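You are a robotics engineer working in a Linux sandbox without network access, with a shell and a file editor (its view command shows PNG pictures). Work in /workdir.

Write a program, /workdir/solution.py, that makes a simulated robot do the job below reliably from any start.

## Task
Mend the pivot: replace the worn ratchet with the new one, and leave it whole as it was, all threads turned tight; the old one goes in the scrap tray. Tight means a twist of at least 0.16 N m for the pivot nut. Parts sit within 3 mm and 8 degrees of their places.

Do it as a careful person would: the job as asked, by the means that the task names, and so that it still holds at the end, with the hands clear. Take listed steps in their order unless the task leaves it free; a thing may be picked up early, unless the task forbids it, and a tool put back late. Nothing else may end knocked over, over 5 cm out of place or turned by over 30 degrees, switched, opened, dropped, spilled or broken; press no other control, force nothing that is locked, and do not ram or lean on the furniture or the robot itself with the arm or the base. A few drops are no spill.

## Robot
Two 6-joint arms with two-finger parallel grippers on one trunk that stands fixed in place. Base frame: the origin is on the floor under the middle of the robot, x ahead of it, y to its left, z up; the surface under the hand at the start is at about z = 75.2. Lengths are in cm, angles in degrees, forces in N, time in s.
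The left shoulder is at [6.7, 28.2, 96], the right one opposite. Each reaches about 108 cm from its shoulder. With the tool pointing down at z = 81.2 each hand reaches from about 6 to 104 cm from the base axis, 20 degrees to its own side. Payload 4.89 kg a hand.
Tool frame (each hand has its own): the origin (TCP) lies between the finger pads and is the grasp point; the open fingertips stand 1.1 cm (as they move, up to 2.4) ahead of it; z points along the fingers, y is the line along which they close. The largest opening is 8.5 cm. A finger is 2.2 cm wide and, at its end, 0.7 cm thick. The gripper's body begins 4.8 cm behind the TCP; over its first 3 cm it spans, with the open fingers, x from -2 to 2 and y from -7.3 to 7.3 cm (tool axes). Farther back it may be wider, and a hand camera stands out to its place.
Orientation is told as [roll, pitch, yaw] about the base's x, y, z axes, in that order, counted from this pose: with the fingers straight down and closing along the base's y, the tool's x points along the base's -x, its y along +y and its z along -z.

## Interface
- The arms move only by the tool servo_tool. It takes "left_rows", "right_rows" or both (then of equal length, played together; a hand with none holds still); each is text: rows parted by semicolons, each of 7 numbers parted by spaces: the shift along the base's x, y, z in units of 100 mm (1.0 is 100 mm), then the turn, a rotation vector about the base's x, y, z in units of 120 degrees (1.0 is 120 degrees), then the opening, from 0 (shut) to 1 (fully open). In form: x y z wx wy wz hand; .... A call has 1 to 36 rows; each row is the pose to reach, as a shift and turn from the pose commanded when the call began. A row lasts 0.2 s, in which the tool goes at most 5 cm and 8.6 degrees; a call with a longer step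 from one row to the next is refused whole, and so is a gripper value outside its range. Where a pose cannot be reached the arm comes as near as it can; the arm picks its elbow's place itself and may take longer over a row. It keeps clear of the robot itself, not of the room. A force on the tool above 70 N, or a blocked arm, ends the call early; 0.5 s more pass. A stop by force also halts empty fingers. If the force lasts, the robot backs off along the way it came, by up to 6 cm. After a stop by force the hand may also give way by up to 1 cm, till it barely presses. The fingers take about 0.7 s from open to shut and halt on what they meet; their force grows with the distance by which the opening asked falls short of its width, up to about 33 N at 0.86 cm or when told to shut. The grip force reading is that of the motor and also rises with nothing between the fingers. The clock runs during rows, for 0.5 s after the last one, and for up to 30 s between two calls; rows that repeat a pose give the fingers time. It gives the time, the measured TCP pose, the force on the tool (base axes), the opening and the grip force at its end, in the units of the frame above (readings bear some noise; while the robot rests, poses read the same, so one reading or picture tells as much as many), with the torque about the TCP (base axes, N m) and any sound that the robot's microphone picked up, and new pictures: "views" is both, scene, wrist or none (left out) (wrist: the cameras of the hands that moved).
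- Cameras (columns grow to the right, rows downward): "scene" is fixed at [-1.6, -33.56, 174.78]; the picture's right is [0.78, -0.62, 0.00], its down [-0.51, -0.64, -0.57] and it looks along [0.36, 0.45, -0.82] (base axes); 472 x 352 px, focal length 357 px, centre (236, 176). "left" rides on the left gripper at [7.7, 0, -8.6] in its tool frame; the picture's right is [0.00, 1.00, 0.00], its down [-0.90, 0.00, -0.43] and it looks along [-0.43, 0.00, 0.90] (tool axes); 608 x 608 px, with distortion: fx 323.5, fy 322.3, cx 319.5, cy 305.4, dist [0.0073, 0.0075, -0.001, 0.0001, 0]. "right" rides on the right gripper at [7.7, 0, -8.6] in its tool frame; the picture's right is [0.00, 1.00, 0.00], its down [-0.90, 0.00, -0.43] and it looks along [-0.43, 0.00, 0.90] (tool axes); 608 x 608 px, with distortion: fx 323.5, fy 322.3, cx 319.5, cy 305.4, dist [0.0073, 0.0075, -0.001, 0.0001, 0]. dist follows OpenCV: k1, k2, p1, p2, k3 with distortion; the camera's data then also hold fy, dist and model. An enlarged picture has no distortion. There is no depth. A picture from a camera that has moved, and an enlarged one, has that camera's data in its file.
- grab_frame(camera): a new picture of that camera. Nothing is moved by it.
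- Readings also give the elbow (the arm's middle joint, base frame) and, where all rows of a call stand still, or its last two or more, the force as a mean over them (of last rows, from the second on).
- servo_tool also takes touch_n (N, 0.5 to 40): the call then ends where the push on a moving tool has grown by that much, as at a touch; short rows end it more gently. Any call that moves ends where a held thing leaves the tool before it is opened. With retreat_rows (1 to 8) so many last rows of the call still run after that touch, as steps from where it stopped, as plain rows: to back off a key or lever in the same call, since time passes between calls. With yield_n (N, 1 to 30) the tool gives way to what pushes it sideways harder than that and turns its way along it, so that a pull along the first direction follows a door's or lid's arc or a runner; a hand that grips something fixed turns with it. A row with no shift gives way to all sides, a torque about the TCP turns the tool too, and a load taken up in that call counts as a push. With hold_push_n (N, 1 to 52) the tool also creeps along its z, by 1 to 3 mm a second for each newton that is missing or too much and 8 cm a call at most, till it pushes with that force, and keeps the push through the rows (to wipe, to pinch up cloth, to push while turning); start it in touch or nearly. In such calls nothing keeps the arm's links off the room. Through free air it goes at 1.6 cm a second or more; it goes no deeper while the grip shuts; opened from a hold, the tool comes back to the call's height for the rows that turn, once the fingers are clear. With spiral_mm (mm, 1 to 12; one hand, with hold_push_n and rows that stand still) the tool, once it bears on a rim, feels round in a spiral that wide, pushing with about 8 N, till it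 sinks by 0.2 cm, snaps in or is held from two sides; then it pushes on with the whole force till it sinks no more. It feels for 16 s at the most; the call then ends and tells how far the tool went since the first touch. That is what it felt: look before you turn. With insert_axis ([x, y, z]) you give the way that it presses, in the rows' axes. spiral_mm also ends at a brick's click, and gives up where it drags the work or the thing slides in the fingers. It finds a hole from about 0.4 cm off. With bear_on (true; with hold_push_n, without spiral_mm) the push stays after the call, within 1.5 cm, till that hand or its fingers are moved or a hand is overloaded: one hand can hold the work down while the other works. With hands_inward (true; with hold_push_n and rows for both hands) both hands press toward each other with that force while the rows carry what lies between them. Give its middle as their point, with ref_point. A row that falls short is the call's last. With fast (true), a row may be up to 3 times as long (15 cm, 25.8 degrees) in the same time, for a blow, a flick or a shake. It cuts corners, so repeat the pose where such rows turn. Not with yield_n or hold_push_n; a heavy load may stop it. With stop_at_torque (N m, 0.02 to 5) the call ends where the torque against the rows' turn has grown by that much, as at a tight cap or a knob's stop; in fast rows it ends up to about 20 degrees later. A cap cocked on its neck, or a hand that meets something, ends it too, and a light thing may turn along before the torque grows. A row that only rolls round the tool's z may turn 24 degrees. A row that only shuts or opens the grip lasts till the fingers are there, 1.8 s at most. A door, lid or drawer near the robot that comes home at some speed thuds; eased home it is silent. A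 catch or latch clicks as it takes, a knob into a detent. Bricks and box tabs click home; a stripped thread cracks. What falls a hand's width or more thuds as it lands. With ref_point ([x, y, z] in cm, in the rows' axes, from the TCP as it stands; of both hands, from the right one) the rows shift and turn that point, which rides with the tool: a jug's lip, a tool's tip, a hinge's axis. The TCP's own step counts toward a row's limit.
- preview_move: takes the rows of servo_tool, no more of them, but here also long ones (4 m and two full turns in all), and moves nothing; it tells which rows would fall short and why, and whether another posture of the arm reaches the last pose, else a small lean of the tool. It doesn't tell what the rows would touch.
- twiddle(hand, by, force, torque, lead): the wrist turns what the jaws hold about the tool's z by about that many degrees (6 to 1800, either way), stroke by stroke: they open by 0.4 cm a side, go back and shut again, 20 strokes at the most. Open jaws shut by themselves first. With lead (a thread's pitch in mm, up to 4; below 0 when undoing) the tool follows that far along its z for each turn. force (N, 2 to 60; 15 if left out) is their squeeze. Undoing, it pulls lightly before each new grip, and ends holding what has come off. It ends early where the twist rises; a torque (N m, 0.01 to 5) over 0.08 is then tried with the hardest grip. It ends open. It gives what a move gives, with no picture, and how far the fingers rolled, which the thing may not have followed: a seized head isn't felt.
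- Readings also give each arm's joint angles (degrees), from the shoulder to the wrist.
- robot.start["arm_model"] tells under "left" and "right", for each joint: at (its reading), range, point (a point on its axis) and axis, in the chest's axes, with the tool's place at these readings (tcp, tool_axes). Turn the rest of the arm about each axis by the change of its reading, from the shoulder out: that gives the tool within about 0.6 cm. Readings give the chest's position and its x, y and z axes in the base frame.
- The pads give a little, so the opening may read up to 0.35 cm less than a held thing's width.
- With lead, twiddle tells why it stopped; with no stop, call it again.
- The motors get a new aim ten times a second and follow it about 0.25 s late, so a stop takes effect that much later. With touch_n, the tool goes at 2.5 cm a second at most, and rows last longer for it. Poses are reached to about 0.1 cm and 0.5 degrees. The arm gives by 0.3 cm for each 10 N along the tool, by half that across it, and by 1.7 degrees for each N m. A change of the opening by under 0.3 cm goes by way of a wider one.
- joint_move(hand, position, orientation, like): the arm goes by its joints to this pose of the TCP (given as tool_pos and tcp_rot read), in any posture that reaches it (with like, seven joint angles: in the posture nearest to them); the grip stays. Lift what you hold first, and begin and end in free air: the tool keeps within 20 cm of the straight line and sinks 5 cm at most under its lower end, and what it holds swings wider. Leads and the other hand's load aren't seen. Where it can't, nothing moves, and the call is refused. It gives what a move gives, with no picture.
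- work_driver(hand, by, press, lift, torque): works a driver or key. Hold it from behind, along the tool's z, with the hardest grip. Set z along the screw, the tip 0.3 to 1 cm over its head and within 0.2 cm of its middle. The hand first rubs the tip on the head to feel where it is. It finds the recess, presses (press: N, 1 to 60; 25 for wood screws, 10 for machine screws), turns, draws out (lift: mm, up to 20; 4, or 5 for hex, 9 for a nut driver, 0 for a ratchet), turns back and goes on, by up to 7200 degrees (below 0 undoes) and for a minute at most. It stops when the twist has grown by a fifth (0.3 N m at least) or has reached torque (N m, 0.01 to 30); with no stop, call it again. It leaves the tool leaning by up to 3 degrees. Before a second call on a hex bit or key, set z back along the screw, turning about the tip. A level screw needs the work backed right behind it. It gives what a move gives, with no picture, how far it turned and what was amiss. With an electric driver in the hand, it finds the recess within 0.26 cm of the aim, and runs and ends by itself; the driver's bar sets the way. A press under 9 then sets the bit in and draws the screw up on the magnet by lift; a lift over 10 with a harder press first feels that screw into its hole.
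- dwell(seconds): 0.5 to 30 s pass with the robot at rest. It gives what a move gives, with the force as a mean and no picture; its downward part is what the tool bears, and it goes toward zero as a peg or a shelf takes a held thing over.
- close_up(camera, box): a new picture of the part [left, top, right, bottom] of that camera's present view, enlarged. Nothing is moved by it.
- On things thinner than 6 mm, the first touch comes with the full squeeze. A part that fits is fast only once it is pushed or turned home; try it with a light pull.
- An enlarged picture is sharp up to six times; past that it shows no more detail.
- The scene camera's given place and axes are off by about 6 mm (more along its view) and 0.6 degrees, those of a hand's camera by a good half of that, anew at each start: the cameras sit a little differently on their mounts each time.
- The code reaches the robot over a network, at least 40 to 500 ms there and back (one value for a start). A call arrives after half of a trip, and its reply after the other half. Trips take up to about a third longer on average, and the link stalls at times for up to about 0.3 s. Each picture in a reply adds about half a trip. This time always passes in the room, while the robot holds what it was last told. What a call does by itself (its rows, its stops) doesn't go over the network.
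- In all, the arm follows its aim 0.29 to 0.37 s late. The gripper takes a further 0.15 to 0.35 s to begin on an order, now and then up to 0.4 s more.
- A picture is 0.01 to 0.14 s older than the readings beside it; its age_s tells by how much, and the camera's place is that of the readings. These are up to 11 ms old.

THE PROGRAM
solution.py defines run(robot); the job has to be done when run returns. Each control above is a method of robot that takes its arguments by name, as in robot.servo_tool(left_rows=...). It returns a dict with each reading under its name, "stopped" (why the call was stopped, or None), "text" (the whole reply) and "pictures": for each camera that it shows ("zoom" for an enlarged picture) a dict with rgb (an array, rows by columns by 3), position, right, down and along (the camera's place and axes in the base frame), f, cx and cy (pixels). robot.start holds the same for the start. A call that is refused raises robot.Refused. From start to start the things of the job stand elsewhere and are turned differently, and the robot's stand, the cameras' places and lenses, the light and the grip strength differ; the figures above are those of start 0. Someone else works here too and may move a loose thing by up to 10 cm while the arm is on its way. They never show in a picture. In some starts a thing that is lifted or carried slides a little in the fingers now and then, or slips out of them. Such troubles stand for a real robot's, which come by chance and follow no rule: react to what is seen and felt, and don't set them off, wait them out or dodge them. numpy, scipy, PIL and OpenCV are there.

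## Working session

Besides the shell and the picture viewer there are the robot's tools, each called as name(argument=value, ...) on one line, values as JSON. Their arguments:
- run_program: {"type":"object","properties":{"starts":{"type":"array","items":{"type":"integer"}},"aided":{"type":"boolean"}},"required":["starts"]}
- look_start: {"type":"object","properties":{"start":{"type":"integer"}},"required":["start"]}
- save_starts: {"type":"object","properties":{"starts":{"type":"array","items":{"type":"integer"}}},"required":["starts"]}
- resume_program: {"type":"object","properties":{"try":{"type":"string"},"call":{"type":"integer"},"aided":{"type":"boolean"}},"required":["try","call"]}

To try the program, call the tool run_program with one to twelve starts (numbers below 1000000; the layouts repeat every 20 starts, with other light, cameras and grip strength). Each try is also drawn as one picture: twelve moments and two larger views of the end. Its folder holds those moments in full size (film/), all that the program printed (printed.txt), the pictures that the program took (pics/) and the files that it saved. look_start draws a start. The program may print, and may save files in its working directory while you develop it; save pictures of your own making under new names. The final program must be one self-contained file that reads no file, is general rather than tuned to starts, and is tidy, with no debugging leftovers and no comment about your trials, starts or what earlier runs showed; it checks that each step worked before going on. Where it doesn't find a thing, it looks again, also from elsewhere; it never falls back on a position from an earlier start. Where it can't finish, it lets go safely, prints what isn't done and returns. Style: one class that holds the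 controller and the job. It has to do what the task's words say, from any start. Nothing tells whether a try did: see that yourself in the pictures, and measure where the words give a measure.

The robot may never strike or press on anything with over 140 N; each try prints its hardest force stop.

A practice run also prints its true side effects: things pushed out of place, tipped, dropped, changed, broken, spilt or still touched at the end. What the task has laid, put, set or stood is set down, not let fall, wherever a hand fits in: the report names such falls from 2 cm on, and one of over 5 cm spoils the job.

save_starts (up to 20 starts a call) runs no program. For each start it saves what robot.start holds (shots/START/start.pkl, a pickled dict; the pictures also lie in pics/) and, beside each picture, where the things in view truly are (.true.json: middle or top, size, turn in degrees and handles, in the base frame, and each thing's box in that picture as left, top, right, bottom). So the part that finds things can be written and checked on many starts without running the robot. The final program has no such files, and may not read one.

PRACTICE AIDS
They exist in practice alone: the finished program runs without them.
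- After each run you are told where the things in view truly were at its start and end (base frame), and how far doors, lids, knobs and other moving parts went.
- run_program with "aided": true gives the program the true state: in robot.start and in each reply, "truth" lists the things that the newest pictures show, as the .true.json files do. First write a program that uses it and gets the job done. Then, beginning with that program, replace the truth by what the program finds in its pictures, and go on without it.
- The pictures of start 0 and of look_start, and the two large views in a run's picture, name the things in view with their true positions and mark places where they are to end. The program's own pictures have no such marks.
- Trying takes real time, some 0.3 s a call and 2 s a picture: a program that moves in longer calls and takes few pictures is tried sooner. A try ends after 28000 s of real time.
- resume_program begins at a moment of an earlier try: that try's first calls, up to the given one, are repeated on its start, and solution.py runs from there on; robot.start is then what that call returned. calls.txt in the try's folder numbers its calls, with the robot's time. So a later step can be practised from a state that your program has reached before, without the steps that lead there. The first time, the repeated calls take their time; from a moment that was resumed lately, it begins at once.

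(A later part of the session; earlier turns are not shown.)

```bash
cd /workdir; cat dev/p2_motion.py; cat dev/p3_vision.py
```

```text
    # ------------------------------------------------------------------ motion

    def call(self, control, **arguments):
        reply = getattr(self.robot, control)(**arguments)
        self.reading.update(reply)
        return reply

    def tool(self, hand):
        roll, pitch, yaw = self.reading[f"{hand}_tcp_rot"]
        return self.tool_frame(self.offset[hand] + self.reading[f"{hand}_tool_pos"], yaw, pitch, roll)

    def play(self, hand, origin, poses, **options):
        """Run through poses, one a row. Returns whether a touch ended them."""
        rows = []
        for pose in poses:
            turn = Rotation.from_matrix(pose[:3, :3] @ origin[:3, :3].T).as_rotvec(degrees=True)
            row = [*(pose[:3, 3] - origin[:3, 3]) / 10, *turn / 120, self.opening[hand] / FULL_OPENING]
            rows.append(" ".join(f"{value:.5f}" for value in row))
        stopped = self.call("servo_tool", **{f"{hand}_rows": ";".join(rows)}, **options)["stopped"]
        if stopped and TOUCHED not in stopped:
            raise RuntimeError(stopped)
        return bool(stopped)

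    def move(self, hand, goal, pace=3.0, **options):
        """Go straight to the goal at pace cm a row. Returns whether a touch ended the move."""
        origin = self.tool(hand)
        start, end = (np.append(pose[:3, 3], self.angles(pose)) for pose in (origin, goal))
        joints = self.reading[f"{hand}_joint angles"]
        start[5] += 360.0 * round((SIDE[hand] * (joints[6] - joints[0]) - start[5]) / 360.0)
        count = max(np.linalg.norm(end[:3] - start[:3]) / pace, np.linalg.norm(end[3:] - start[3:]) / 7.0, 1)
        steps = np.linspace(start, end, int(np.ceil(count)) + 1)[1:]
        poses = [self.tool_frame(step[:3], step[5], step[4], step[3]) for step in steps] + [goal]
        size = 24 if np.linalg.norm(end[3:] - start[3:]) > 170 else 36
        for first in range(0, len(poses), size):
            if self.play(hand, origin, poses[first:first + size], **options):
                return True
            origin = poses[first:first + size][-1]
        if np.linalg.norm(self.tool(hand)[:3, 3] - goal[:3, 3]) > 1.5:
            raise RuntimeError(f"the {hand} hand does not reach its goal")
        return False

    def settle(self, hand, goal, tolerance=0.07, **options):
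        """Go to the goal and correct what the arm falls short of it."""
        for _ in range(4):
            if self.move(hand, goal, pace=0.6, **options):
                raise RuntimeError(f"the {hand} hand met something on its way")
            if np.linalg.norm(self.tool(hand)[:3, 3] - goal[:3, 3]) < tolerance:
                return

    def rise(self, hand, height, pace=3.0, **options):
        return self.move(hand, self.frame((0, 0, height)) @ self.tool(hand), pace, **options)

    def set_fingers(self, hand, opening):
        self.opening[hand] = min(opening, FULL_OPENING)
        self.play(hand, np.eye(4), [np.eye(4)] * 2)

    def travel(self, hand, goal):
        """Go up, over the helmet and down to the goal, with the other hand out of the way."""
        for other in SIDE:
            if other != hand:
                self.rest(other)
        self.hop(hand, goal)

    def hop(self, hand, goal):
        here, level = self.tool(hand), self.travel_z()
        if (np.linalg.norm(goal[:2, 3] - here[:2, 3]) > 1.5
                or np.linalg.norm(self.angles(goal) - self.angles(here)) > 5):
            if here[2, 3] < level - 1.5:
                self.rise(hand, level - here[2, 3])
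            if goal[2, 3] < level - 1.5:
                self.move(hand, self.frame((0, 0, level - goal[2, 3])) @ goal)
        self.move(hand, goal)

    def rest(self, hand):
        """Bring a hand to its own side, high over the bench."""
        middle = 0.0 if self.pivot is None else self.pivot[1, 3]
        aside = max(32.0, SIDE[hand] * middle + 28.0)
        here = self.tool(hand)[:3, 3]
        if SIDE[hand] * here[1] < aside - 2.0 or here[2] < self.travel_z() + 3.0:
            self.hop(hand, self.tool_frame((36.0, SIDE[hand] * aside, self.travel_z() + 8.0), 0.0))

    def grip(self, hand, name, pose):
        """Shut the fingers on a part that has that pose, and check that they hold it."""
        self.set_fingers(hand, 0.0)
        if abs(self.reading[f"{hand}_opening"] - WIDTH[name]) > 0.4:
            self.set_fingers(hand, max(WIDTH[name], self.reading[f"{hand}_opening"]) + 1.0)
            raise RuntimeError(f"the fingers did not close on the {name}")
        self.held[hand] = name
        self.hold[hand] = np.linalg.inv(self.tool(hand)) @ pose
        self.hold[hand][1, 3] = 0.0

    def release(self, hand):
        self.set_fingers(hand, WIDTH[self.held[hand]] + 0.9)
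        self.held[hand] = None

    def holds(self, hand):
        """Whether the part that the hand took is still between its fingers."""
        name = self.held[hand]
        return name is not None and abs(self.reading[f"{hand}_opening"] - WIDTH[name]) < 0.6

    # ------------------------------------------------------------------ pictures

    @staticmethod
    def white_of(rgb):
        """The colour that bright grey things have in this camera."""
        pixels = rgb.reshape(-1, 3).astype(float)
        most, least = pixels.max(axis=1), pixels.min(axis=1)
        grey = (most - least < 0.3 * most) & (most > np.median(most)) & (most < 250)
        return np.median(pixels[grey], axis=0) if grey.sum() > 100 else np.full(3, 170.0)

    def view_of(self, hand, picture):
        """A picture with the pose of the tool and of the calibrated camera."""
        turn = np.column_stack([picture[key] for key in ("right", "down", "along")]) @ CAMERA_AXES.T
        tool = self.frame(np.asarray(picture["position"]) - turn @ CAMERA_PLACE, turn)
        return SimpleNamespace(
            hand=hand, tool=tool, camera=tool @ self.mount[hand],
            image=(picture["rgb"] * (170.0 / self.white[hand])).astype(np.float32),
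            focal=np.array([picture["f"], picture.get("fy", picture["f"])]),
            centre=np.array([picture["cx"], picture["cy"]]) - 0.5,
            dist=np.asarray(picture.get("dist", np.zeros(5)), float))

    def look(self, hand, point=None, span=None):
        """A new picture; with a point, enlarged to show about span cm around it."""
        if point is None:
            picture = self.robot.grab_frame(camera=hand)["pictures"][hand]
        else:
            lens = self.lens[hand]
            seen = self.apply(np.linalg.inv(self.tool(hand) @ self.mount[hand]), point)
            middle = lens["f"] * seen[:2] / seen[2] + [lens["cx"], lens["cy"]]
            size = np.array(lens["rgb"].shape[1::-1])
            width = int(np.clip(lens["f"] * span / seen[2], 100, size.min()))
            left, top = (int(v) for v in np.clip(middle - width / 2, 0, size - width))
            picture = self.robot.close_up(
                camera=hand, box=[left, top, left + width, top + width])["pictures"]["zoom"]
        view = self.view_of(hand, picture)
        self.offset[hand] += 0.3 * (view.tool[:3, 3] - self.tool(hand)[:3, 3])
        return view

    @staticmethod
    def project(view, points):
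        seen = (np.asarray(points) - view.camera[:3, 3]) @ view.camera[:3, :3]
        depth = np.maximum(seen[..., 2], 0.1)
        x, y = np.clip(seen[..., 0] / depth, -3, 3), np.clip(seen[..., 1] / depth, -3, 3)
        k1, k2, p1, p2, k3 = view.dist
        r2 = x * x + y * y
        gain = 1 + r2 * (k1 + r2 * (k2 + r2 * k3))
        bent = np.stack([x * gain + 2 * p1 * x * y + p2 * (r2 + 2 * x * x),
                         y * gain + 2 * p2 * x * y + p1 * (r2 + 2 * y * y)], axis=-1)
        return bent * view.focal + view.centre

    @staticmethod
    def on_level(view, pixel, z):
        """Where the ray through a pixel meets the level z."""
        flat = cv2.undistortPoints(
            ((np.reshape(pixel, (-1, 1, 2)) - view.centre) / view.focal), np.eye(3), view.dist)[:, 0]
        rays = np.column_stack([flat, np.ones(len(flat))]) @ view.camera[:3, :3].T
        points = view.camera[:3, 3] + rays * (z - view.camera[2, 3]) / np.minimum(rays[:, 2:], -0.05)
        return points.reshape(np.shape(pixel)[:-1] + (3,))

    def grain(self, view, point):
        """The size of a pixel at the point."""
        return float(max(1.0, (point - view.camera[:3, 3]) @ view.camera[:3, 2]) / view.focal[0])

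    def flatten(self, view, plane, half, cell):
        """The picture as it lies on the plane's x (columns) and y (rows); black where unseen."""
        ticks = np.arange(-round(half / cell), round(half / cell) + 1) * cell
        x, y = np.meshgrid(ticks, ticks)
        pixels = self.project(view, self.apply(plane, np.stack([x, y, 0 * x], axis=-1)))
        blur = 0.4 * cell / self.grain(view, plane[:3, 3])
        image = cv2.GaussianBlur(view.image, (0, 0), min(blur, 6.0)) if blur > 0.5 else view.image
        return cv2.remap(image, pixels.astype(np.float32), None, cv2.INTER_LINEAR)

    @staticmethod
    def coloured(image, colour):
        """Mask of the pixels of a named colour."""
        r, g, b = (image[..., i] + 4.0 for i in range(3))
        if colour == "red":
            return (r > 2.0 * g) & (r > 1.9 * b) & (g < 1.35 * b) & (r > 45)
        if colour == "green":
            return (g > 1.35 * r) & (g > 1.25 * b) & (g > 28)
        if colour == "yellow":
            return (r > 2.2 * b) & (g > 1.9 * b) & (g > 0.7 * r)
        if colour == "brown":
            return (r > 1.2 * g) & (r < 1.9 * g) & (g > 1.15 * b)
        return np.maximum(np.maximum(r, g), b) < 1.25 * np.minimum(np.minimum(r, g), b)

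    @staticmethod
    def blobs(mask, least):
        """The connected patches of a mask as arrays of pixels, largest first."""
        count, labels, stats, _ = cv2.connectedComponentsWithStats(mask.astype(np.uint8))
        order = sorted(range(1, count), key=lambda i: -stats[i, cv2.CC_STAT_AREA])
        return [np.argwhere(labels == i)[:, ::-1].astype(float)
                for i in order[:30] if stats[i, cv2.CC_STAT_AREA] >= least]

    # ------------------------------------------------------------------ outlines

    @staticmethod
    def arc(radius, height, count, x=0.0):
        turn = np.linspace(0, 2 * np.pi, count + 1)
        return np.column_stack([x + radius * np.cos(turn), radius * np.sin(turn), 0 * turn + height])

    def rim(self, name):
        """The top outline of a part, counter-clockwise."""
        radius, top = WIDTH[name] / 2, THICK[name]
        if name == NUT:
            return self.arc(radius - 0.025, top, 72)
        if name == WORN:
            return self.arc(radius - 0.1, top, 72)
        if name == NEW:
            depth = TOOTH_DEPTH * np.resize([0, 0, 0.45, 0.97, 1, 0.97, 0.45, 0], 8 * TEETH + 1)
            return self.arc(radius - depth, top, 8 * TEETH)
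        rim = self.arc(radius, top, 72)
        if name == CARRIER:
            half = TAB_WIDTH / 2
            root = np.sqrt(radius ** 2 - half ** 2)
            corners = [(root, -half, top), (TAB_LENGTH, -half, top), (TAB_LENGTH, half, top), (root, half, top)]
            tab = [np.linspace(a, b, 12, endpoint=False) for a, b in zip(corners, corners[1:])]
            rim = np.vstack([corners[3:], rim[rim[:, 0] < root - 0.03], *tab, corners[3:]])
        return rim

    def edges(self, name, eye):
        """Points, tangents and weights of the edges that show from the eye (part frame)."""
        groups = []

        def add(line, share, facing=0):
            points, tangents = (line[1:] + line[:-1]) / 2, line[1:] - line[:-1]
            tangents = tangents / np.linalg.norm(tangents, axis=1, keepdims=True)
            sight = (eye - points) / np.linalg.norm(eye - points, axis=1, keepdims=True)
            keep = facing * (np.cross(tangents, [0, 0, 1]) * sight).sum(axis=1) >= 0.1 * facing
            groups.append((points[keep], tangents[keep], np.full(keep.sum(), share / len(points))))

        if name == POSTS:
            stack_top = SEAT[self.stack[-1]] + THICK[self.stack[-1]] if self.stack else 0.0
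            posts = [(0.0, STUD_RADIUS, stack_top + 0.1, STUD_SHOULDER)]
            add(self.arc(STUD_TIP_RADIUS, STUD_TOP, 32), 0.4)
            add(self.arc(STUD_TIP_RADIUS, STUD_TOP, 32), 0.8, facing=-1)
            if CARRIER not in self.stack:
                posts.append((PIN_OFFSET, PIN_RADIUS, 0.1, PIN_TOP))
                add(self.arc(PIN_RADIUS, PIN_TOP, 32, PIN_OFFSET), 0.7)
            for x, radius, foot, top in posts:
                across = np.cross([0, 0, 1], eye - [x, 0, 0])
                for side in (-radius, radius):
                    edge = [x, 0, 0] + side * across / np.linalg.norm(across)
                    add(np.linspace(edge + [0, 0, max(foot, top - 1.5)], edge + [0, 0, top], 13), 0.4)
        else:
            add(self.rim(name), 1.0)
            add(self.rim(name) - [0, 0, THICK[name]], 0.6, facing=1)
            for x in (0.0, PIN_OFFSET) if name == CARRIER else (0.0,):
                add(self.arc(BORE[name], THICK[name], 28, x), 0.5 if name == COVER or x else 0.8)
        points, tangents, weights = (np.concatenate(column) for column in zip(*groups))
        return points, tangents, weights / weights.sum()

    def match(self, view, name, pose, reach, spins=(0.0,), cell=0.04):
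        """Best likeness and pose of a part slid within reach and spun in its own plane."""
        top = STUD_TOP if name == POSTS else THICK[name]
        extent = 6.0 if name == POSTS else TAB_LENGTH + 1.2 if name == CARRIER else WIDTH[name] / 2 + 1.2
        flat = self.flatten(view, pose @ self.frame((0, 0, top)), reach + extent, cell)
        flat = cv2.GaussianBlur(flat, (0, 0), 0.7)
        slope = cv2.Sobel(flat, cv2.CV_32F, 1, 0) + 1j * cv2.Sobel(flat, cv2.CV_32F, 0, 1)
        energy = (np.abs(slope) ** 2).sum(axis=2).astype(np.float32)
        field = (slope ** 2).sum(axis=2) / (0.5 * energy + 0.7 * cv2.GaussianBlur(energy, (0, 0), 3.0) + 250.0)
        field = cv2.GaussianBlur(np.dstack([field.real, field.imag]).astype(np.float32), (0, 0), 0.7)
        middle, steps = len(field) // 2, int(reach / cell)
        window = 2 * steps + 1
        eye = self.apply(np.linalg.inv(pose), view.camera[:3, 3])

        def shadow(points):
            return (eye + (points - eye) * (top - eye[2]) / (points[:, 2:] - eye[2]))[:, :2]

        best = (-1.0, pose)
        for spin in spins:
            turn = self.frame(yaw=spin)
            points, tangents, weights = self.edges(name, self.apply(turn.T, eye))
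            places = shadow(self.apply(turn, points))
            run = (shadow(self.apply(turn, points + 0.01 * tangents)) - places) @ [1, 1j]
            wanted = -(run / np.abs(run)) ** 2 * weights
            corners = np.clip(np.round(places / cell).astype(int) + middle - steps, 0, len(field) - window)
            score = np.zeros((window, window), np.float32)
            for (x, y), w in zip(corners, wanted):
                patch = field[y:y + window, x:x + window]
                score += np.float32(w.real) * patch[..., 0] + np.float32(w.imag) * patch[..., 1]
            row, column = np.unravel_index(score.argmax(), score.shape)
            if score[row, column] > best[0]:
                shift = np.array([column - steps, row - steps, 0]) * cell
                best = (float(score[row, column]), pose @ self.frame(shift, yaw=spin))
        return best

    def snap(self, view, name, pose, reach):
        """For each edge point of the part, the picture's edge within reach of it."""
        points, tangents, weights = self.edges(name, self.apply(np.linalg.inv(pose), view.camera[:3, 3]))
        grain = self.grain(view, pose[:3, 3])
        pixels = self.project(view, self.apply(pose, points))
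        along = self.project(view, self.apply(pose, points + 0.01 * tangents)) - pixels
        along /= np.linalg.norm(along, axis=1, keepdims=True)
        across = along[:, ::-1] * [1, -1]
        width = max(reach / grain, 2.0)
        offsets = np.arange(-np.ceil(2 * width) - 2, np.ceil(2 * width) + 3) / 2
        line = pixels[:, None] + offsets[:, None] * across[:, None]
        image = cv2.GaussianBlur(view.image, (0, 0), 1.0)
        profile = sum(cv2.remap(image, (line + k * along[:, None]).astype(np.float32), None,
                                cv2.INTER_LINEAR, borderMode=cv2.BORDER_REPLICATE) for k in (-2, 0, 2)) / 3
        strength = np.linalg.norm(profile[:, 2:] - profile[:, :-2], axis=2)
        before, peak, after = strength[:, :-2], strength[:, 1:-1], strength[:, 2:]
        offsets = offsets[2:-2]
        merit = peak * (peak >= before) * (peak > after) * np.exp(-(offsets / width) ** 2)
        pick = np.arange(len(points)), merit.argmax(axis=1)
        fine = (after - before)[pick] / (4 * (2 * peak - before - after)[pick].clip(1e-3))
        found = pixels + (offsets[pick[1]] + fine.clip(-0.25, 0.25))[:, None] * across
        clear = (merit[pick] > 0) * peak[pick] ** 2 / (peak[pick] ** 2 + 4.0)
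        return SimpleNamespace(view=view, points=points, found=found, across=across * grain,
                               weights=weights * clear, tolerance=max(0.025, 0.8 * grain))

    def refine(self, views, name, pose, spread, reach=0.12):
        """Fit the pose to the edges in the views; spread is how far each of its six
        numbers may stray. Returns the share of the edges that were found, and the pose."""
        spread, step = np.asarray(spread, float), np.zeros(6)

        def misses(sight, step):
            pixels = self.project(sight.view, self.apply(self.nudged(pose, step), sight.points))
            return ((pixels - sight.found) * sight.across).sum(axis=1) / sight.tolerance

        for band in np.geomspace(reach, 0.05, 4):
            sights = [self.snap(view, name, self.nudged(pose, step), band) for view in views]
            weights = np.concatenate([sight.weights for sight in sights])
            for _ in range(3):
                errors = np.array([np.concatenate([misses(sight, step + probe) for sight in sights])
                                   for probe in np.vstack([np.zeros(6), 1e-3 * np.eye(6)])])
                slopes = (errors[1:] - errors[0]) / 1e-3
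                trust = 100 * weights / (1 + (errors[0] * 0.04 / band) ** 2) ** 2
                step = step - np.linalg.solve((slopes * trust) @ slopes.T + np.diag(spread ** -2),
                                              (slopes * trust) @ errors[0] + step / spread ** 2)
        support = np.mean([sight.weights @ np.exp(-0.5 * misses(sight, step) ** 2) for sight in sights])
        return float(support), self.nudged(pose, step)

    def has_colour(self, view, name, pose):
        """Whether the top face has the part's colour; bare metal and gloss take on any."""
        ring = np.vstack([self.arc(share * WIDTH[name] / 2, THICK[name], 24) for share in (0.5, 0.75)])
        pixels = self.project(view, self.apply(pose, ring)).astype(np.float32)
        face = cv2.remap(view.image, pixels[None], None, cv2.INTER_LINEAR)
        share = {colour: self.coloured(face, colour).mean() for colour in ("yellow", "brown", "grey")}
        if name in (NUT, COVER):
            return share["yellow"] < 0.5
        return share[{RING: "yellow", WORN: "brown"}.get(name, "grey")] > 0.5

    @staticmethod
    def spins(name, known):
        """The turns about its axis that a part has to be tried at."""
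        if name == NEW:
            return np.linspace(-180 / TEETH, 180 / TEETH, 8, endpoint=False)
        if name == CARRIER:
            return np.arange(-12.0, 12.1, 2.0) if known else np.arange(0.0, 360.0, 4.0)
        return (0.0,)
```

```bash
cd /workdir; cat dev/p4_find.py
```

```text
    # ------------------------------------------------------------------ the pivot

    def helmet_in(self, view):
        """Area and middle of the largest green thing in a view."""
        level = self.board_z + 0.6 * PLATE_ABOVE_BOARD
        for patch in self.blobs(self.coloured(view.image, "green"), 400)[:1]:
            middle = self.on_level(view, patch.mean(axis=0), level)
            return len(patch) * self.grain(view, middle) ** 2, middle
        return 0.0, None

    def pivot_in(self, view):
        """The pivot as seen from above: the nut on its cover, beside the red pawl."""
        plate_z = self.board_z + PLATE_ABOVE_BOARD
        green = cv2.dilate(self.coloured(view.image, "green").astype(np.uint8), np.ones((25, 25)))
        for patch in self.blobs(self.coloured(view.image, "red"), 30)[:8]:
            pawl = self.on_level(view, patch.mean(axis=0), plate_z + PAWL_TOP)
            area = len(patch) * self.grain(view, pawl) ** 2
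            if not 0.6 < area < 9.0 or not green[patch[:, 1].astype(int), patch[:, 0].astype(int)].any():
                continue
            close = self.look(view.hand, pawl, 16.0)
            guess = self.frame((*pawl[:2], plate_z + SEAT[NUT]))
            likeness, nut = self.match(close, NUT, guess, PAWL_OFFSET + 1.5, cell=0.07)
            away = nut[:2, 3] - pawl[:2]
            if likeness > 0.2 and abs(np.linalg.norm(away) - PAWL_OFFSET) < 1.2:
                return self.frame((*nut[:2, 3], plate_z), yaw=np.degrees(np.arctan2(away[1], away[0])))
        return None

    def find_pivot(self, hand):
        """Look for the pivot from over the helmet, then from all along the bench."""
        views = [self.view_of(side, self.lens[side]) for side in SIDE]
        middle = max((self.helmet_in(view) for view in views), key=lambda seen: seen[0])[1]
        stations = [(45.0, y) for y in (0.0, -20.0, 20.0)] + [(60.0, 0.0)]
        for attempt in range(2 * len(stations) + 2):
            if attempt >= 2 and attempt % 2 == 0 or middle is None:
                middle = stations[(attempt // 2 - 1) % len(stations)]
            place = (np.clip(middle[0], 30.0, 65.0), np.clip(middle[1], -30.0, 30.0), self.travel_z())
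            self.travel(hand, self.tool_frame(place, 0.0))
            view = self.look(hand)
            self.pivot = self.pivot_in(view)
            if self.pivot is not None:
                return
            middle = self.helmet_in(view)[1]
        raise RuntimeError("the pivot is nowhere to be seen")

    def calibrate(self, hand):
        """Find how the camera sits on the hand, and the exact place of the pivot, by
        feeling the top of the nut and looking at it from several sides."""
        top = self.apply(self.on_stud(SEAT[NUT]), (0, 0, THICK[NUT]))
        nominal, views, marks, felt = self.mount[hand], [], [], None

        def mark(view, reach, depth):
            guess = self.frame(top - [0, 0, THICK[NUT]])
            likeness, pose = self.match(view, NUT, guess, reach)
            support, pose = self.refine([view], NUT, pose, (1, 1, depth, 1.5, 1.5, 0.01))
            if likeness < 0.2 or support < 0.3:
                return None
            return self.project(view, self.apply(pose, (0, 0, THICK[NUT])))

        def misses(numbers):
            errors = [numbers[3:] / (0.4, 0.4, 0.8, 0.5, 0.5, 0.5)]
            errors.append([(numbers[2] - top[2]) / 2.0 if felt is None else (numbers[2] - felt) / 0.01])
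            self.mount[hand] = self.nudged(nominal, numbers[3:])
            for view, pixel in zip(views, marks):
                view.camera = view.tool @ self.mount[hand]
                if pixel is not None:
                    errors.append((self.project(view, numbers[:3]) - pixel) * self.grain(view, top) / 0.015)
            return np.concatenate(errors)

        def solve():
            fit = least_squares(misses, np.append(top, np.zeros(6)), loss="soft_l1", f_scale=3.0)
            misses(fit.x)
            return fit.x[:3]

        self.opening[hand] = FULL_OPENING
        for yaw, spot in CALIBRATION_VIEWS:
            self.travel(hand, self.aimed(top, spot, yaw))
            views.append(self.look(hand, top, 9.0))
            marks.append(mark(views[-1], 1.5, 0.5))
            top = solve()
        if sum(pixel is not None for pixel in marks) < len(marks) - 2:
            raise RuntimeError("the nut does not show clearly")

        self.opening[hand] = 0.0
        self.move(hand, self.aimed(top, (0, 0, self.tip(0) + 2.5), CALIBRATION_VIEWS[-1][0]), pace=0.8)
        if not self.rise(hand, -4.5, pace=0.12, touch_n=2.0):
            raise RuntimeError("the fingers do not feel the nut")
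        felt = self.tool(hand)[2, 3] - self.tip(0)
        self.rise(hand, 3.0)
        top = solve()
        marks[:] = [mark(view, 0.3, 0.05) for view in views]
        top = solve()

        cover = self.frame(top - [0, 0, THICK[NUT] + THICK[COVER]], yaw=self.heading(self.pivot))
        cover = self.refine(views, COVER, cover, (0.1, 0.1, 0.1, 2, 2, 0.01), reach=0.2)[1]
        self.pivot = self.frame(top, cover[:3, :3]) @ self.frame((0, 0, -SEAT[NUT] - THICK[NUT]))
        tabs = [self.match(view, CARRIER, self.on_stud(SEAT[CARRIER]), 0.05, np.arange(-24, 25, 2.0))
                for view in views]
        tab = max(tabs, key=lambda found: found[0])[1]
        self.pivot = tab @ self.frame((0, 0, -SEAT[CARRIER]))
        self.pivot[:3, 3] += top - self.apply(self.pivot, (0, 0, SEAT[NUT] + THICK[NUT]))
        self.board_z = self.pivot[2, 3] - PLATE_ABOVE_BOARD

    def stud_yaw(self):
        """The yaw at which the fingers close across the line from the pawl to the guide pin."""
        heading = self.heading(self.pivot)
        return heading if abs(heading) < YAW_LIMIT else self.wrap(heading, 180.0)

    def sight_posts(self, hand):
        """Bring the pivot's place up to date from a look at the stud and the guide pin."""
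        for spot in ((4.5, 0, 5.5), (5.5, 2.5, 7.0), (5.5, -2.5, 7.0)):
            tip = self.apply(self.pivot, (0, 0, STUD_TOP))
            self.travel(hand, self.aimed(tip, spot, self.stud_yaw()))
            view = self.look(hand, self.apply(self.pivot, (1.0, 0, 2.0)), 9.0)
            pin_shows = CARRIER not in self.stack
            likeness, pose = self.match(view, POSTS, self.pivot, 1.5, np.arange(-8, 9, 2.0) * pin_shows, 0.03)
            support, pose = self.refine([view], POSTS, pose, (1, 1, 0.001, 0.01, 0.01, 3 if pin_shows else 0.01))
            if likeness > 0.3 and support > 0.4:
                self.pivot = pose
                return
        raise RuntimeError("the stud does not show")

    # ------------------------------------------------------------------ the parts

    def sight(self, hand, name, guess, reach, depth, tilt, known=True, earlier=()):
        """Look for a part within reach of the guess; its height and tilt may be off by about
        depth and tilt. Returns its pose, or None, and the view."""
        size = 2 * TAB_LENGTH if name == CARRIER else WIDTH[name]
        view = self.look(hand, self.apply(guess, (0, 0, THICK[name])), size + 2 * reach + 2.0)
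        likeness, pose = self.match(view, name, guess, reach, self.spins(name, known), 0.04 + 0.01 * reach)
        spread = (1, 1, depth, tilt, tilt, 5 if name in (CARRIER, NEW) else 0.01)
        support, pose = self.refine([*earlier, view], name, pose, spread, 0.12 + 0.1 * depth)
        found = likeness > 0.25 and support > 0.35 and self.has_colour(view, name, pose)
        return pose if found else None, view

    def on_top(self, hand, name, height):
        """The pose of a part that sits on the stud at about that height, or None."""
        guess = self.on_stud(height)
        top = self.apply(guess, (0, 0, THICK[name]))
        self.travel(hand, self.aimed(top, (1.5, 0, 5.0 + STUD_TOP - SEAT[name] - THICK[name]), self.stud_yaw()))
        return self.sight(hand, name, guess, 1.2, 0.25, 0.5 if name == NUT else 2.0)[0]

    def height_of(self, pose):
        return float(self.apply(np.linalg.inv(self.pivot), pose[:3, 3])[2])

    def in_hand(self, hand, name):
        """The pose of the held part in the tool frame."""
        for reach in (0.8, 2.0):
            guess = self.tool(hand) @ self.hold[hand]
            pose, view = self.sight(hand, name, guess, reach, 0.1 * reach, 1.5 if name == NUT else 4.0)
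            if pose is not None:
                self.hold[hand] = np.linalg.inv(view.tool) @ pose
                return self.hold[hand]
        raise RuntimeError(f"the {name} does not show between the fingers")

    def survey(self, hand, ahead=-15.0, aside=19.0, yaw=None):
        """A picture of the bench from high up on the hand's own side of the helmet."""
        place = (self.pivot[0, 3] + ahead, self.pivot[1, 3] + SIDE[hand] * aside, self.travel_z())
        self.travel(hand, self.tool_frame(place, -SIDE[hand] * 90.0 if yaw is None else yaw))
        return self.look(hand)

    def candidates(self, view, name):
        """Poses on the bench at which the view looks most like the part, best first."""
        spins = np.arange(0.0, 360.0, 15.0) if name == CARRIER else self.spins(name, False)[::2]
        found = []
        for shift in np.mgrid[-24:25:8, -32:33:8, 0:1].reshape(3, -1).T:
            guess = self.frame(np.append(self.pivot[:2, 3], self.board_z) + shift)
            pixel = self.project(view, guess[:3, 3])
            if (pixel > 0).all() and (pixel < view.image.shape[1::-1]).all():
                found.append(self.match(view, name, guess, 4.2, spins, 0.12))
        found = [entry for entry in found if self.has_colour(view, name, entry[1])]
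        return [pose for likeness, pose in sorted(found, key=lambda entry: -entry[0]) if likeness > 0.15]

    def search(self, name):
        """Look all round the helmet for a part."""
        stations = [(hand, ahead, aside) for ahead, aside in ((-15, 19), (6, 22), (-20, 2), (-4, 32))
                    for hand in SIDE]
        for hand, ahead, aside in stations:
            overview = self.survey(hand, ahead, aside)
            for guess in self.candidates(overview, name)[:3]:
                pose = self.sight(hand, name, guess, 1.0, 0.6, 3.0, known=False)[0]
                if pose is not None and all(np.linalg.norm(pose[:2, 3] - other.pose[:2, 3]) > 1.5
                                            for other in self.lying.values()):
                    self.lying[name] = self.plan_grip(overview, name, pose)
                    return
        raise RuntimeError(f"the {name} is nowhere to be seen")

    def find_tray(self, hand):
        """The frame of the scrap tray's floor, x along its longer side, and the view."""
        rim_z = self.board_z + TRAY_RIM
        for ahead, aside in ((-14, 17), (0, 22), (-18, 0), (-14, 28)):
            view = self.survey(hand, ahead, aside, yaw=0.0)
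            for patch in self.blobs(self.coloured(view.image, "red"), 800):
                flat = self.on_level(view, patch, rim_z)[:, :2].astype(np.float32)
                middle, sides, turn = cv2.minAreaRect(flat)
                if np.abs(np.sort(sides)[::-1] - TRAY_SIZE).max() < 1.5:
                    yaw = self.wrap(turn + (0.0 if sides[0] > sides[1] else 90.0), 180.0)
                    return self.frame((*middle, self.board_z + TRAY_FLOOR), yaw=yaw)
        raise RuntimeError("the scrap tray is nowhere to be seen")

    # ------------------------------------------------------------------ room on the bench

    def free_space(self, view, level, only_board):
        """A function that tells how far points on a level are from anything that shows there."""
        half, cell = 40.0, 0.2
        middle = np.append(self.pivot[:2, 3], level)
        flat = self.flatten(view, self.frame(middle), half, cell)
        shade = np.log(flat.mean(axis=2) + 10.0)
        slope = np.hypot(cv2.Sobel(shade, cv2.CV_32F, 1, 0), cv2.Sobel(shade, cv2.CV_32F, 0, 1)) / 8
        free = (slope < 0.1) & (flat.max(axis=2) > 20)
        if only_board:
            y, x = np.indices(free.shape) * cell - half
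            rows = self.project(view, np.stack([x, y, 0 * x], axis=-1) + middle)[..., 1]
            free &= rows < self.project(view, self.apply(view.tool, (1.3, 0, self.tip(0))))[1]
            free &= (np.hypot(x, y) < 30.0) & self.coloured(flat, "grey") & (shade > np.log(75))
            board = np.zeros_like(free)
            for patch in self.blobs(cv2.morphologyEx(free.astype(np.uint8), cv2.MORPH_OPEN, np.ones((3, 3))), 500)[:1]:
                board[patch[:, 1].astype(int), patch[:, 0].astype(int)] = True
            free = board
        gaps = cv2.distanceTransform(free.astype(np.uint8), cv2.DIST_L2, 5) * cell

        def gap(points):
            index = np.clip(np.round((points[..., :2] - middle[:2] + half) / cell).astype(int), 0, len(gaps) - 1)
            return gaps[index[..., 1], index[..., 0]]
        return gap

    def finger_marks(self, name, yaw):
        """Where the open fingers come down beside a part, from its middle."""
        marks = [(x, side * (WIDTH[name] / 2 + 0.9), 0) for x in (-0.9, 0, 0.9) for side in (-1, 1)]
        return self.apply(self.frame(yaw=yaw), marks)

    def plan_grip(self, view, name, pose, avoid=()):
        """Choose the hand and the yaw with most room to take a part where it lies."""
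        gap, options = self.free_space(view, pose[2, 3] + THICK[name], only_board=False), []
        first = self.heading(pose) if name == CARRIER else self.stud_yaw()
        turns = (0, 180, -20, 20, 160, 200) if name == CARRIER else range(-180, 180, 15)
        for hand in SIDE:
            for turn in turns:
                yaw = self.wrap(first + turn)
                if abs(yaw) <= YAW_LIMIT and all(abs(self.wrap(yaw - bad, 180.0)) > 20 for bad in avoid):
                    tool = self.aimed(pose[:3, 3], (0, 0, self.tip(WIDTH[name])), yaw)
                    room = self.room(hand, tool[:3, 3], tool[:3, :3], WIDTH[name] + 1.2)[0]
                    crowded = (gap(pose[:3, 3] + self.finger_marks(name, yaw)) < 0.1).mean()
                    options.append((min(room, 1.2) - 3 * crowded - 0.6 * (turn != 0) - 0.002 * abs(turn)
                                    - 0.1 * (hand != self.worker), room, hand, yaw))
        options = [option for option in options if option[1] > 0.2]
        if not options:
            raise RuntimeError(f"no hand has room to take the {name}")
        return SimpleNamespace(pose=pose, hand=max(options)[2], yaw=max(options)[3], avoid=avoid)

    def plan_parking(self, hand, name):
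        """The best free place on the board for the held part, and the yaw to lay it at."""
        gap = self.free_space(self.survey(hand), self.board_z, only_board=True)
        places = np.mgrid[-26:26:0.5, -26:26:0.5, 0:1].reshape(3, -1).T + np.append(self.pivot[:2, 3], self.board_z)
        for other in self.lying.values():
            places = places[np.linalg.norm(places[:, :2] - other.pose[:2, 3], axis=1) > WIDTH[name] / 2 + 3.5]
        best = (-np.inf, None, None)
        for yaw in (-90.0, 0.0, 90.0):
            tool = self.tool_frame((0, 0, 0), yaw)
            marks = [self.finger_marks(name, yaw), self.arc(WIDTH[name] / 2 - 0.4, 0, 12), np.zeros((1, 3))]
            if name == CARRIER:
                marks.append(self.apply(self.frame(axes=(tool @ self.hold[hand])[:3, :3]),
                                        [(x, y, 0) for x in (2.5, 3.7) for y in (-0.4, 0.4)]))
            margin = gap(places[:, None] + np.vstack(marks)).min(axis=1)
            spots, margin = places[margin > 0.65], margin[margin > 0.65]
            if len(spots):
                room = self.room(hand, spots + [0, 0, self.tip(WIDTH[name])], tool[:3, :3], WIDTH[name] + 1.2)
                merit = np.where(room > 0.7, np.minimum(margin, 1.5) + np.minimum(room, 1.8), -np.inf)
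                merit += 0.8 * (abs(yaw - self.stud_yaw()) < 45) + 0.3 * (yaw == 0)
                if merit.max() > best[0]:
                    best = (merit.max(), spots[merit.argmax()], yaw)
        if best[1] is None:
            raise RuntimeError(f"there is no free place for the {name}")
        return best[1:]
```

```bash
cd /workdir; cat dev/p5_job.py; cat dev/hooks.py; cat dev/s2.py; cat dev/s3.py; cat dev/off.py
```

```text
    # ------------------------------------------------------------------ taking and laying

    def over_stud(self, point, ahead):
        """The tool pose along the stud that has the point so far ahead of the TCP."""
        turn = self.frame(yaw=self.stud_yaw() - self.heading(self.pivot))[:3, :3]
        return self.frame(point, self.pivot[:3, :3] @ turn @ POINTING_DOWN) @ self.frame((0, 0, -ahead))

    def come_down(self, hand, name, tool):
        """Bring the open fingers down round a part, ready for any touch on the way."""
        self.opening[hand] = WIDTH[name] + 1.1
        self.move(hand, tool @ self.frame((0, 0, -2.2)), pace=1.0)
        self.settle(hand, tool @ self.frame((0, 0, -1.3)), 0.12)
        if self.move(hand, tool, pace=0.2, touch_n=4.0):
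            return self.apply(np.linalg.inv(self.tool(hand)), tool[:3, 3])[2] < 0.2
        self.settle(hand, tool, 0.11, touch_n=6.0)
        return True

    def draw_off(self, hand, length):
        """Draw the held part straight up, feeling for a snag."""
        if self.move(hand, self.tool(hand) @ self.frame((0, 0, -length)), pace=0.35, touch_n=12.0):
            name = self.held[hand]
            self.release(hand)
            raise RuntimeError(f"the {name} sticks")
        if not self.holds(hand):
            raise RuntimeError(f"the {self.held[hand]} slipped from the fingers")

    def take_off(self, hand, name):
        """Lift the top part off the stud."""
        self.opening[hand] = min(FULL_OPENING, WIDTH[name] + 3.0)
        pose = self.on_top(hand, name, SEAT[name])
        if pose is None:
            raise RuntimeError(f"the {name} does not show on the stud")
        pose[2, 3] += SEAT[name] - self.height_of(pose)
        if name == NUT:
            self.unscrew(hand)
        else:
            if not self.come_down(hand, name, self.over_stud(pose[:3, 3], self.tip(WIDTH[name]) + TIP_CLEARANCE)):
                raise RuntimeError(f"a finger met something beside the {name}")
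            self.grip(hand, name, pose)
        self.stack.remove(name)
        self.draw_off(hand, STUD_TOP - SEAT[name] + 1.0)

    def pick_up(self, name):
        """Take a part from where it lies on the bench. Returns the hand that holds it."""
        plan = self.lying.pop(name)
        hand, pose, views = plan.hand, plan.pose, []
        self.opening[hand] = WIDTH[name] + 2.0
        for height, reach in ((10.0, 2.0), (5.0, 0.8)):
            self.travel(hand, self.aimed(pose[:3, 3], (0, 0, height), plan.yaw))
            pose, view = self.sight(hand, name, pose, reach, 0.3, 2.0, earlier=views)
            if pose is None:
                raise RuntimeError(f"the {name} is not where it was")
            views.append(view)
        tool = self.aimed(pose[:3, 3], (0, 0, self.tip(WIDTH[name]) + TIP_CLEARANCE), plan.yaw)
        if not self.come_down(hand, name, tool):
            self.lying[name] = self.plan_grip(views[0], name, pose, (*plan.avoid, plan.yaw))
            raise RuntimeError(f"a finger met something beside the {name}")
        self.grip(hand, name, pose)
        self.draw_off(hand, 1.8)
        return hand

    def lay(self, hand, name, place, yaw):
        """Set the held part down at a place, by touch. Returns the pose in which it lies."""
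        bottom = self.hold[hand][:3, 3]
        self.travel(hand, self.aimed(place + [0, 0, 4.0], bottom, yaw))
        self.move(hand, self.aimed(place + [0, 0, 1.3], bottom, yaw), pace=0.8, touch_n=4.0)
        if not self.rise(hand, -2.6, pace=0.15, touch_n=3.0):
            raise RuntimeError(f"nothing bears the {name}")
        pose = self.tool(hand) @ self.hold[hand]
        if pose[2, 3] > place[2] + 0.7:
            raise RuntimeError(f"something lies where the {name} should go")
        self.release(hand)
        self.rise(hand, 4.0, pace=1.0)
        pose = self.sight(hand, name, self.frame((*pose[:2, 3], place[2]), yaw=self.heading(pose)), 1.5, 0.3, 3.0)[0]
        if pose is None:
            raise RuntimeError(f"the {name} does not lie where it was set down")
        return pose

    def get(self, name, hand):
        """Have the part in a hand, wherever it is. Returns that hand."""
        for side in SIDE:
            if self.held[side] == name:
                return side
        self.locate(name)
        if name not in self.stack:
            return self.pick_up(name)
        self.take_off(hand, name)
        return hand

    def locate(self, name):
        """Find a part whose place is not known: on the stud or on the bench."""
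        if name in self.stack or name in self.lying or name in self.held.values():
            return
        below = sum(THICK[part] for part in self.stack)
        if abs(below - SEAT[name]) < 0.1 and self.near_stud:
            pose = self.on_top(self.worker, name, STUD_SHOULDER if name == NUT else below)
            if pose is not None:
                self.stack.append(name)
                return
        self.search(name)

    def park(self, hand, name):
        place, yaw = self.plan_parking(hand, name)
        pose = self.lay(hand, name, place, yaw)
        self.lying[name] = SimpleNamespace(pose=pose, hand=hand, yaw=yaw, avoid=())

    # ------------------------------------------------------------------ the thread

    def turn_nut(self, hand, degrees, **options):
        """Find the nut on the stud and turn it. Returns why the turning stopped."""
        self.opening[hand] = WIDTH[NUT] + 3.0
        pose = self.on_top(hand, NUT, self.nut_height)
        if pose is None:
            raise RuntimeError("the nut does not show on the stud")
        self.nut_height = self.height_of(pose)
        if not self.come_down(hand, NUT, self.over_stud(pose[:3, 3], self.tip(WIDTH[NUT]) + 0.15)):
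            raise RuntimeError("a finger met something beside the nut")
        return self.twiddle(hand, degrees, **options)

    def twiddle(self, hand, degrees, **options):
        reply = self.call("twiddle", hand=hand, by=degrees, lead=float(np.sign(degrees)) * THREAD_PITCH_MM,
                          force=30.0, **options)
        self.opening[hand] = self.reading[f"{hand}_opening"]
        self.nut_height = max(SEAT[NUT], self.nut_height - reply["fingers rolled"] / 3600 * THREAD_PITCH_MM)
        return reply["stopped"] or ""

    def unscrew(self, hand):
        for _ in range(5):
            if "come off" in self.turn_nut(hand, -1260):
                self.grip(hand, NUT, self.tool(hand) @ self.frame((0, 0, self.tip(WIDTH[NUT]) + 0.15), POINTING_DOWN))
                return
        raise RuntimeError("the nut does not come off")

    def tighten(self):
        hand = self.worker
        for _ in range(6):
            stopped = self.turn_nut(hand, 1080, torque=NUT_TORQUE)
            if stopped:
                break
        self.rise(hand, 3.0)
        pose = self.on_top(hand, NUT, SEAT[NUT])

    # ------------------------------------------------------------------ fitting

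    def fit(self, hand, name):
        """Thread the held part on the stud and lower it until it bears."""
        self.sight_posts(hand)
        seat = STUD_SHOULDER if name == NUT else SEAT[name]
        for attempt in range(5):
            hold = self.in_hand(hand, name)
            tool = self.over_stud(self.pivot[:3, 3], 0.0)
            part = tool @ hold
            if name == CARRIER:
                error = self.wrap(self.heading(self.pivot) - self.heading(part))
                tool = self.frame(yaw=error) @ tool
            tool[:3, 3] += self.pivot[:3, 3] - (tool @ hold)[:3, 3]

            def at(height):
                return self.frame(height * self.pivot[:3, 2]) @ tool

            self.move(hand, at(STUD_TOP + 1.2), pace=1.0)
            self.settle(hand, at(STUD_TOP + 0.35), 0.06)
            self.move(hand, at(seat - 0.4), pace=0.12, touch_n=5.0)
            height = self.height_of(self.tool(hand) @ hold)
            print("   height", height, "seat", seat, "lateral", self.apply(np.linalg.inv(self.pivot), (self.tool(hand) @ hold)[:3, 3]))
            if height < seat + (0.13 if name == NUT else 0.3):
                return
            self.move(hand, at(STUD_TOP + 1.2), pace=0.5)
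            self.sight_posts(hand)
        raise RuntimeError(f"the {name} does not go on the stud")

    # ------------------------------------------------------------------ the job

    def set_aside(self, name):
        self.locate(name)
        if name not in self.lying:
            self.park(self.get(name, self.worker), name)

    def scrap(self, name):
        hand = self.get(name, self.scrapper)
        tray = self.find_tray(hand)
        self.lay(hand, name, tray[:3, 3], self.wrap(self.heading(tray) + 90.0, 180.0))

    def put_on(self, name):
        self.locate(name)
        if name not in self.stack:
            hand = self.get(name, self.worker)
            self.near_stud = True
            self.fit(hand, name)
            if name == NUT:
                self.nut_height = self.height_of(self.tool(hand) @ self.hold[hand])
                self.rise(hand, -0.1)
                self.held[hand] = None
                self.twiddle(hand, 360)
            else:
                self.release(hand)
            self.stack.append(name)
            self.rise(hand, STUD_TOP - SEAT[name] + 1.0, pace=1.0)
            self.opening[hand] = min(FULL_OPENING, WIDTH[name] + 3.0)
            pose = self.on_top(hand, name, self.nut_height if name == NUT else SEAT[name])
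            if pose is None:
                self.stack.remove(name)
                raise RuntimeError(f"the {name} does not show on the stud")

    def back_off(self):
        """After a mishap: note what has left the fingers, and lift the hands clear."""
        for hand in SIDE:
            if not self.holds(hand):
                self.held[hand] = None
                self.set_fingers(hand, max(self.reading[f"{hand}_opening"], self.opening[hand]))
            short = self.travel_z() - self.tool(hand)[2, 3]
            if short > 0.5:
                self.rise(hand, short, pace=1.5)

    def persist(self, step, *arguments):
        """Do a step, starting it afresh after each mishap."""
        for _ in range(TRIES - 1):
            try:
                return step(*arguments)
            except RuntimeError as mishap:
                print(f"Trying again: {mishap}.")
                self.back_off()
        return step(*arguments)

    def prepare(self):
        self.find_pivot("right")
        for hand in ("left", "right"):
            self.calibrate(hand)

    def steps(self):
        return ([("find the pivot", self.prepare), ("find the new ratchet", self.locate, NEW)]
                + [(f"take off the {name}", self.set_aside, name) for name in (NUT, COVER, CARRIER, RING)]
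                + [("put the worn ratchet in the scrap tray", self.scrap, WORN)]
                + [(f"put on the {name}", self.put_on, name) for name in (NEW, RING, CARRIER, COVER, NUT)]
                + [("tighten the nut", self.tighten)])


# ======================= development hooks (not part of the final program) =======================
import pickle, time, traceback
np.set_printoptions(precision=3, suppress=True, linewidth=200)
class Budget(BaseException): pass
say = print
LOG = open('log.txt', 'w', buffering=1)
def print(*a, **k):
    say(*a, file=LOG)
    if a and isinstance(a[0], str) and a[0].startswith(('Trying again', 'Not done', 'Done')): say(*[str(x)[:110] for x in a])
class Spy:
    def __init__(s, robot, budget):
        s.r = robot; s.start = dict(robot.start); s.Refused = robot.Refused; s.n = 0; s.budget = budget; s.truth = {}; s.clock = 0; s.m = None; s.t0 = time.time()
        if 'left' not in s.start.get('pictures', {}) or 'scene' not in s.start['pictures']:
            s0 = pickle.load(open('/workdir/shots/0/start.pkl', 'rb')); s.start['pictures'] = s0['pictures']; s.start.setdefault('arm_model', s0['arm_model'])
            if 'left_tool_pos' not in s.start: s.start.update({k: v for k, v in robot.dwell(seconds=0.5).items() if k != 'pictures'})
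    def __getattr__(s, name):
        def f(**k):
            s.n += 1
            if s.n > s.budget: raise Budget()
            o = getattr(s.r, name)(**k)
            s.clock = o.get('clock', s.clock)
            t = o.get('truth')
            if t:
                if isinstance(t, dict): t = t.get('things', t)
                s.truth = {x['name']: x for x in t}
            if name not in ('grab_frame', 'close_up'):
                h = k.get('hand') or ('left' if 'left_rows' in k else 'right')
                extra = {a: b for a, b in k.items() if not a.endswith('_rows') and a != 'hand'}
                print(f"#{s.n} t={s.clock:.0f} {name[:5]} {h[0]}", o[h+'_tool_pos'], o[h+'_tcp_rot'], 'F', o[h+'_ft_force'], 'T', o[h+'_wrist_torque'], 'o', o[h+'_opening'], 'g', o[h+'_grip_force'], extra or '', ('STOP ' + (o['stopped'][:30] + ' touch' if TOUCHED in o['stopped'] else o['stopped'])) if o['stopped'] else '',
                      {a: b for a, b in o.items() if not a.startswith(('left', 'right', 'chest', 'stopped')) and a not in ('clock', 'text', 'pictures', 'truth')} or '')
            else: s.last_picture = list(o['pictures'].values())[0]
            return o
        return f
def fmt(p): return f"{p[:3,3]} hd {PivotMender.heading(p):.1f} tilt {np.degrees(p[:2,2]).round(1)}"
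class Dev(PivotMender):
    def look(s, hand, point=None, span=None):
        v = super().look(hand, point, span); v.n = s.robot.n
        pic = dict(s.robot.last_picture); ok, jpg = cv2.imencode('.png', pic.pop('rgb'))
        pickle.dump(dict(pic=pic, png=jpg, hand=hand, mount=s.mount[hand], pivot=s.pivot, stack=list(s.stack), white=s.white[hand], truth=s.robot.truth), open(f'v{v.n:03d}.pkl', 'wb'))
        return v
    def match(s, view, name, pose, reach, spins=(0.0,), cell=0.04):
        r = super().match(view, name, pose, reach, spins, cell); s.last_match = r[0]
        return r
    def refine(s, views, name, pose, spread, reach=0.12):
        r = super().refine(views, name, pose, spread, reach); v = views[-1]
        t = s.robot.truth.get(name)
        inhand = s.held[v.hand] == name
        print(f"   see v{[w.n for w in views]} {name}: match {getattr(s,'last_match',0):.2f} support {r[0]:.2f}", fmt(r[1]), ('in tool ' + fmt(np.linalg.inv(v.tool @ s.frame((0,0,0), POINTING_DOWN)) @ r[1])) if inhand else '', ('truth', t['centre'], t['yaw'], t['tilt']) if t else '')
        im = np.clip(v.image[..., ::-1], 0, 255).astype(np.uint8).copy()
        p = s.edges(name, s.apply(np.linalg.inv(r[1]), v.camera[:3, 3]))[0]
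        for u in s.project(v, s.apply(r[1], p)): cv2.circle(im, (int(u[0]*8), int(u[1]*8)), 8, (255, 0, 255), -1, cv2.LINE_AA, 3)
        cv2.putText(im, f"{name} {r[0]:.2f}", (5, 55), 0, .8, (0, 255, 255), 2)
        cv2.imwrite(f"o{v.n:03d}.jpg", im)
        return r
    def save(s):
        pickle.dump({k: v for k, v in vars(s).items() if k not in ('robot', 'reading')}, open(f'state{s.robot.n:03d}.pkl', 'wb'))
        print(f'== state{s.robot.n:03d} real {time.time()-s.robot.t0:.0f}s stack', s.stack, 'held', s.held, 'pivot', fmt(s.pivot) if s.pivot is not None else None)
    def calibrate(s, hand):
        super().calibrate(hand)
        d = np.linalg.inv(s.frame(CAMERA_PLACE, CAMERA_AXES)) @ s.mount[hand]
        print('mount', hand, d[:3, 3], Rotation.from_matrix(d[:3, :3]).as_rotvec(degrees=True), 'offset', s.offset[hand], 'top', s.apply(s.pivot, (0, 0, 3.8))); s.save()
    def restore(s, f):
        d = pickle.load(open('/workdir/runs/' + f, 'rb')); d.pop('last_match', None); vars(s).update(d)
def tell(m, hand='right', names=('green helmet', 'pivot nut')):
    m.robot.grab_frame(camera='scene')
    print('   TRUTH', [(n, m.robot.truth[n]['centre'], m.robot.truth[n]['yaw'], m.robot.truth[n]['tilt']) for n in names if n in m.robot.truth])
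def whole(m, first=0, last=99):
    for i, (text, step, *args) in enumerate(m.steps()):
        if first <= i <= last:
            print(f'===== step {i}: {text}')
            m.persist(step, *args); m.save()
    for h in SIDE: m.rest(h)
def run(robot):
    spy = Spy(robot, BUDGET); m = Dev(spy)
    try: script(m)
    except Budget: say('BUDGET EXHAUSTED')
    except Exception as e: traceback.print_exc(file=LOG); say('EXC', repr(e))
    say('real', time.time() - spy.t0, 'clock', spy.clock, 'calls', spy.n)
BUDGET = 520
TRIES = 4
def script(m): whole(m)
BUDGET = 120
def roll(m, h, deg, step=20, hold=1, dz=0, **k):
    ax = m.tool(h)[:3, 2] * -1
    n = int(np.ceil(abs(deg)/step)); fr = [(i+1)/n for i in range(n)] + [1]*hold
    rows = ';'.join(' '.join('%.5f' % v for v in [*(ax*dz*f/10), *(ax*deg*f/120), m.opening[h]/8.5]) for f in fr)
    return m.call('servo_tool', **{h+'_rows': rows}, **k)
def script(m):
    m.restore('009_start1/state043.pkl'); h = 'right'
    tell(m)
    m.set_fingers(h, 0); m.call('dwell', seconds=1); tell(m)
    for i in range(8):
        roll(m, h, 3, hold=3)
        if i % 2: tell(m)
    for i in range(2): roll(m, h, 15, hold=3)
    tell(m)
    print('--- tighten again')
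    roll(m, h, -24, hold=3)
    for i in range(16):
        roll(m, h, -3, hold=3)
        if i % 4 == 3: tell(m)
    m.set_fingers(h, 3.6); tell(m)
    print('--- long stroke')
    roll(m, h, -170, hold=1); m.set_fingers(h, 0); tell(m)
    roll(m, h, 30, step=3); tell(m)
    roll(m, h, 220, step=22); m.call('dwell', seconds=1); tell(m)
    m.set_fingers(h, 3.6); tell(m)
import sys, pickle, time, glob, os
exec(open('/workdir/dev/all.py').read())
np.set_printoptions(precision=3,suppress=True,linewidth=170)
def mender(start=0):
    return PivotMender(SimpleNamespace(start=pickle.load(open(f'/workdir/shots/{start%20}/start.pkl','rb'))))
def load(m,f):
    d=pickle.load(open(f,'rb')); pic=dict(d['pic']); pic['rgb']=cv2.imdecode(d['png'],1); h=d['hand']
    m.mount[h]=d['mount']; m.white[h]=d['white']; m.pivot=d['pivot']; m.stack=d['stack']
    if m.pivot is not None: m.board_z=m.pivot[2,3]-PLATE_ABOVE_BOARD
    v=m.view_of(h,pic); v.truth=d['truth']; return v
def u8(im): return np.clip(im[...,::-1],0,255).astype(np.uint8).copy()
def grid(ims,cols,size=None):
    if size: ims=[cv2.resize(i,(size,size),interpolation=cv2.INTER_AREA) for i in ims]
    ims=ims+[np.zeros_like(ims[0])]*(-len(ims)%cols)
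    cv2.imwrite('/workdir/v/a.png',np.vstack([np.hstack(ims[r:r+cols]) for r in range(0,len(ims),cols)]))
def fmt(p): return f"{p[:3,3]} hd {PivotMender.heading(p):.1f} tilt {np.degrees(p[:2,2]).round(1)}"
```

View /workdir/start0/pics/000_scene.png

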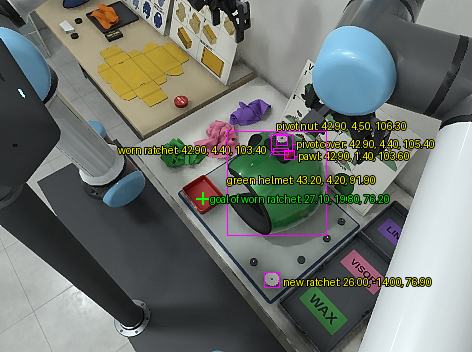

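```bash
cd /workdir; ls runs; ls runs/009_start2 | head -100; cat runs/009_start2/log.txt | cut -c1-260 | tail -90; nproc
```

```text
002_start0
003_start0
004_start0
005_start0
006_start0
007_start0
008_start0
008_start13
008_start2
009_start0
009_start1
009_start2
009_start3
009_start4
009_start5
010_start1
011_start1
calls.txt
film
film.png
o007.jpg
o009.jpg
o011.jpg
o013.jpg
o015.jpg
o017.jpg
o019.jpg
o025.jpg
o027.jpg
o029.jpg
o031.jpg
o033.jpg
o035.jpg
o037.jpg
o043.jpg
o045.jpg
o047.jpg
o056.jpg
o064.jpg
o080.jpg
o083.jpg
pics
printed.txt
solution.py
state022.pkl
state040.pkl
state043.pkl
state080.pkl
v003.pkl
v004.pkl
v007.pkl
v009.pkl
v011.pkl
v013.pkl
v015.pkl
v017.pkl
v019.pkl
v025.pkl
v027.pkl
v029.pkl
v031.pkl
v033.pkl
v035.pkl
v037.pkl
v042.pkl
v043.pkl
v045.pkl
v047.pkl
v056.pkl
v064.pkl
v073.pkl
v080.pkl
v083.pkl
v092.pkl
v095.pkl
v098.pkl
v101.pkl
2cat: runs/009_start2/log.txt: No such file or directory
```

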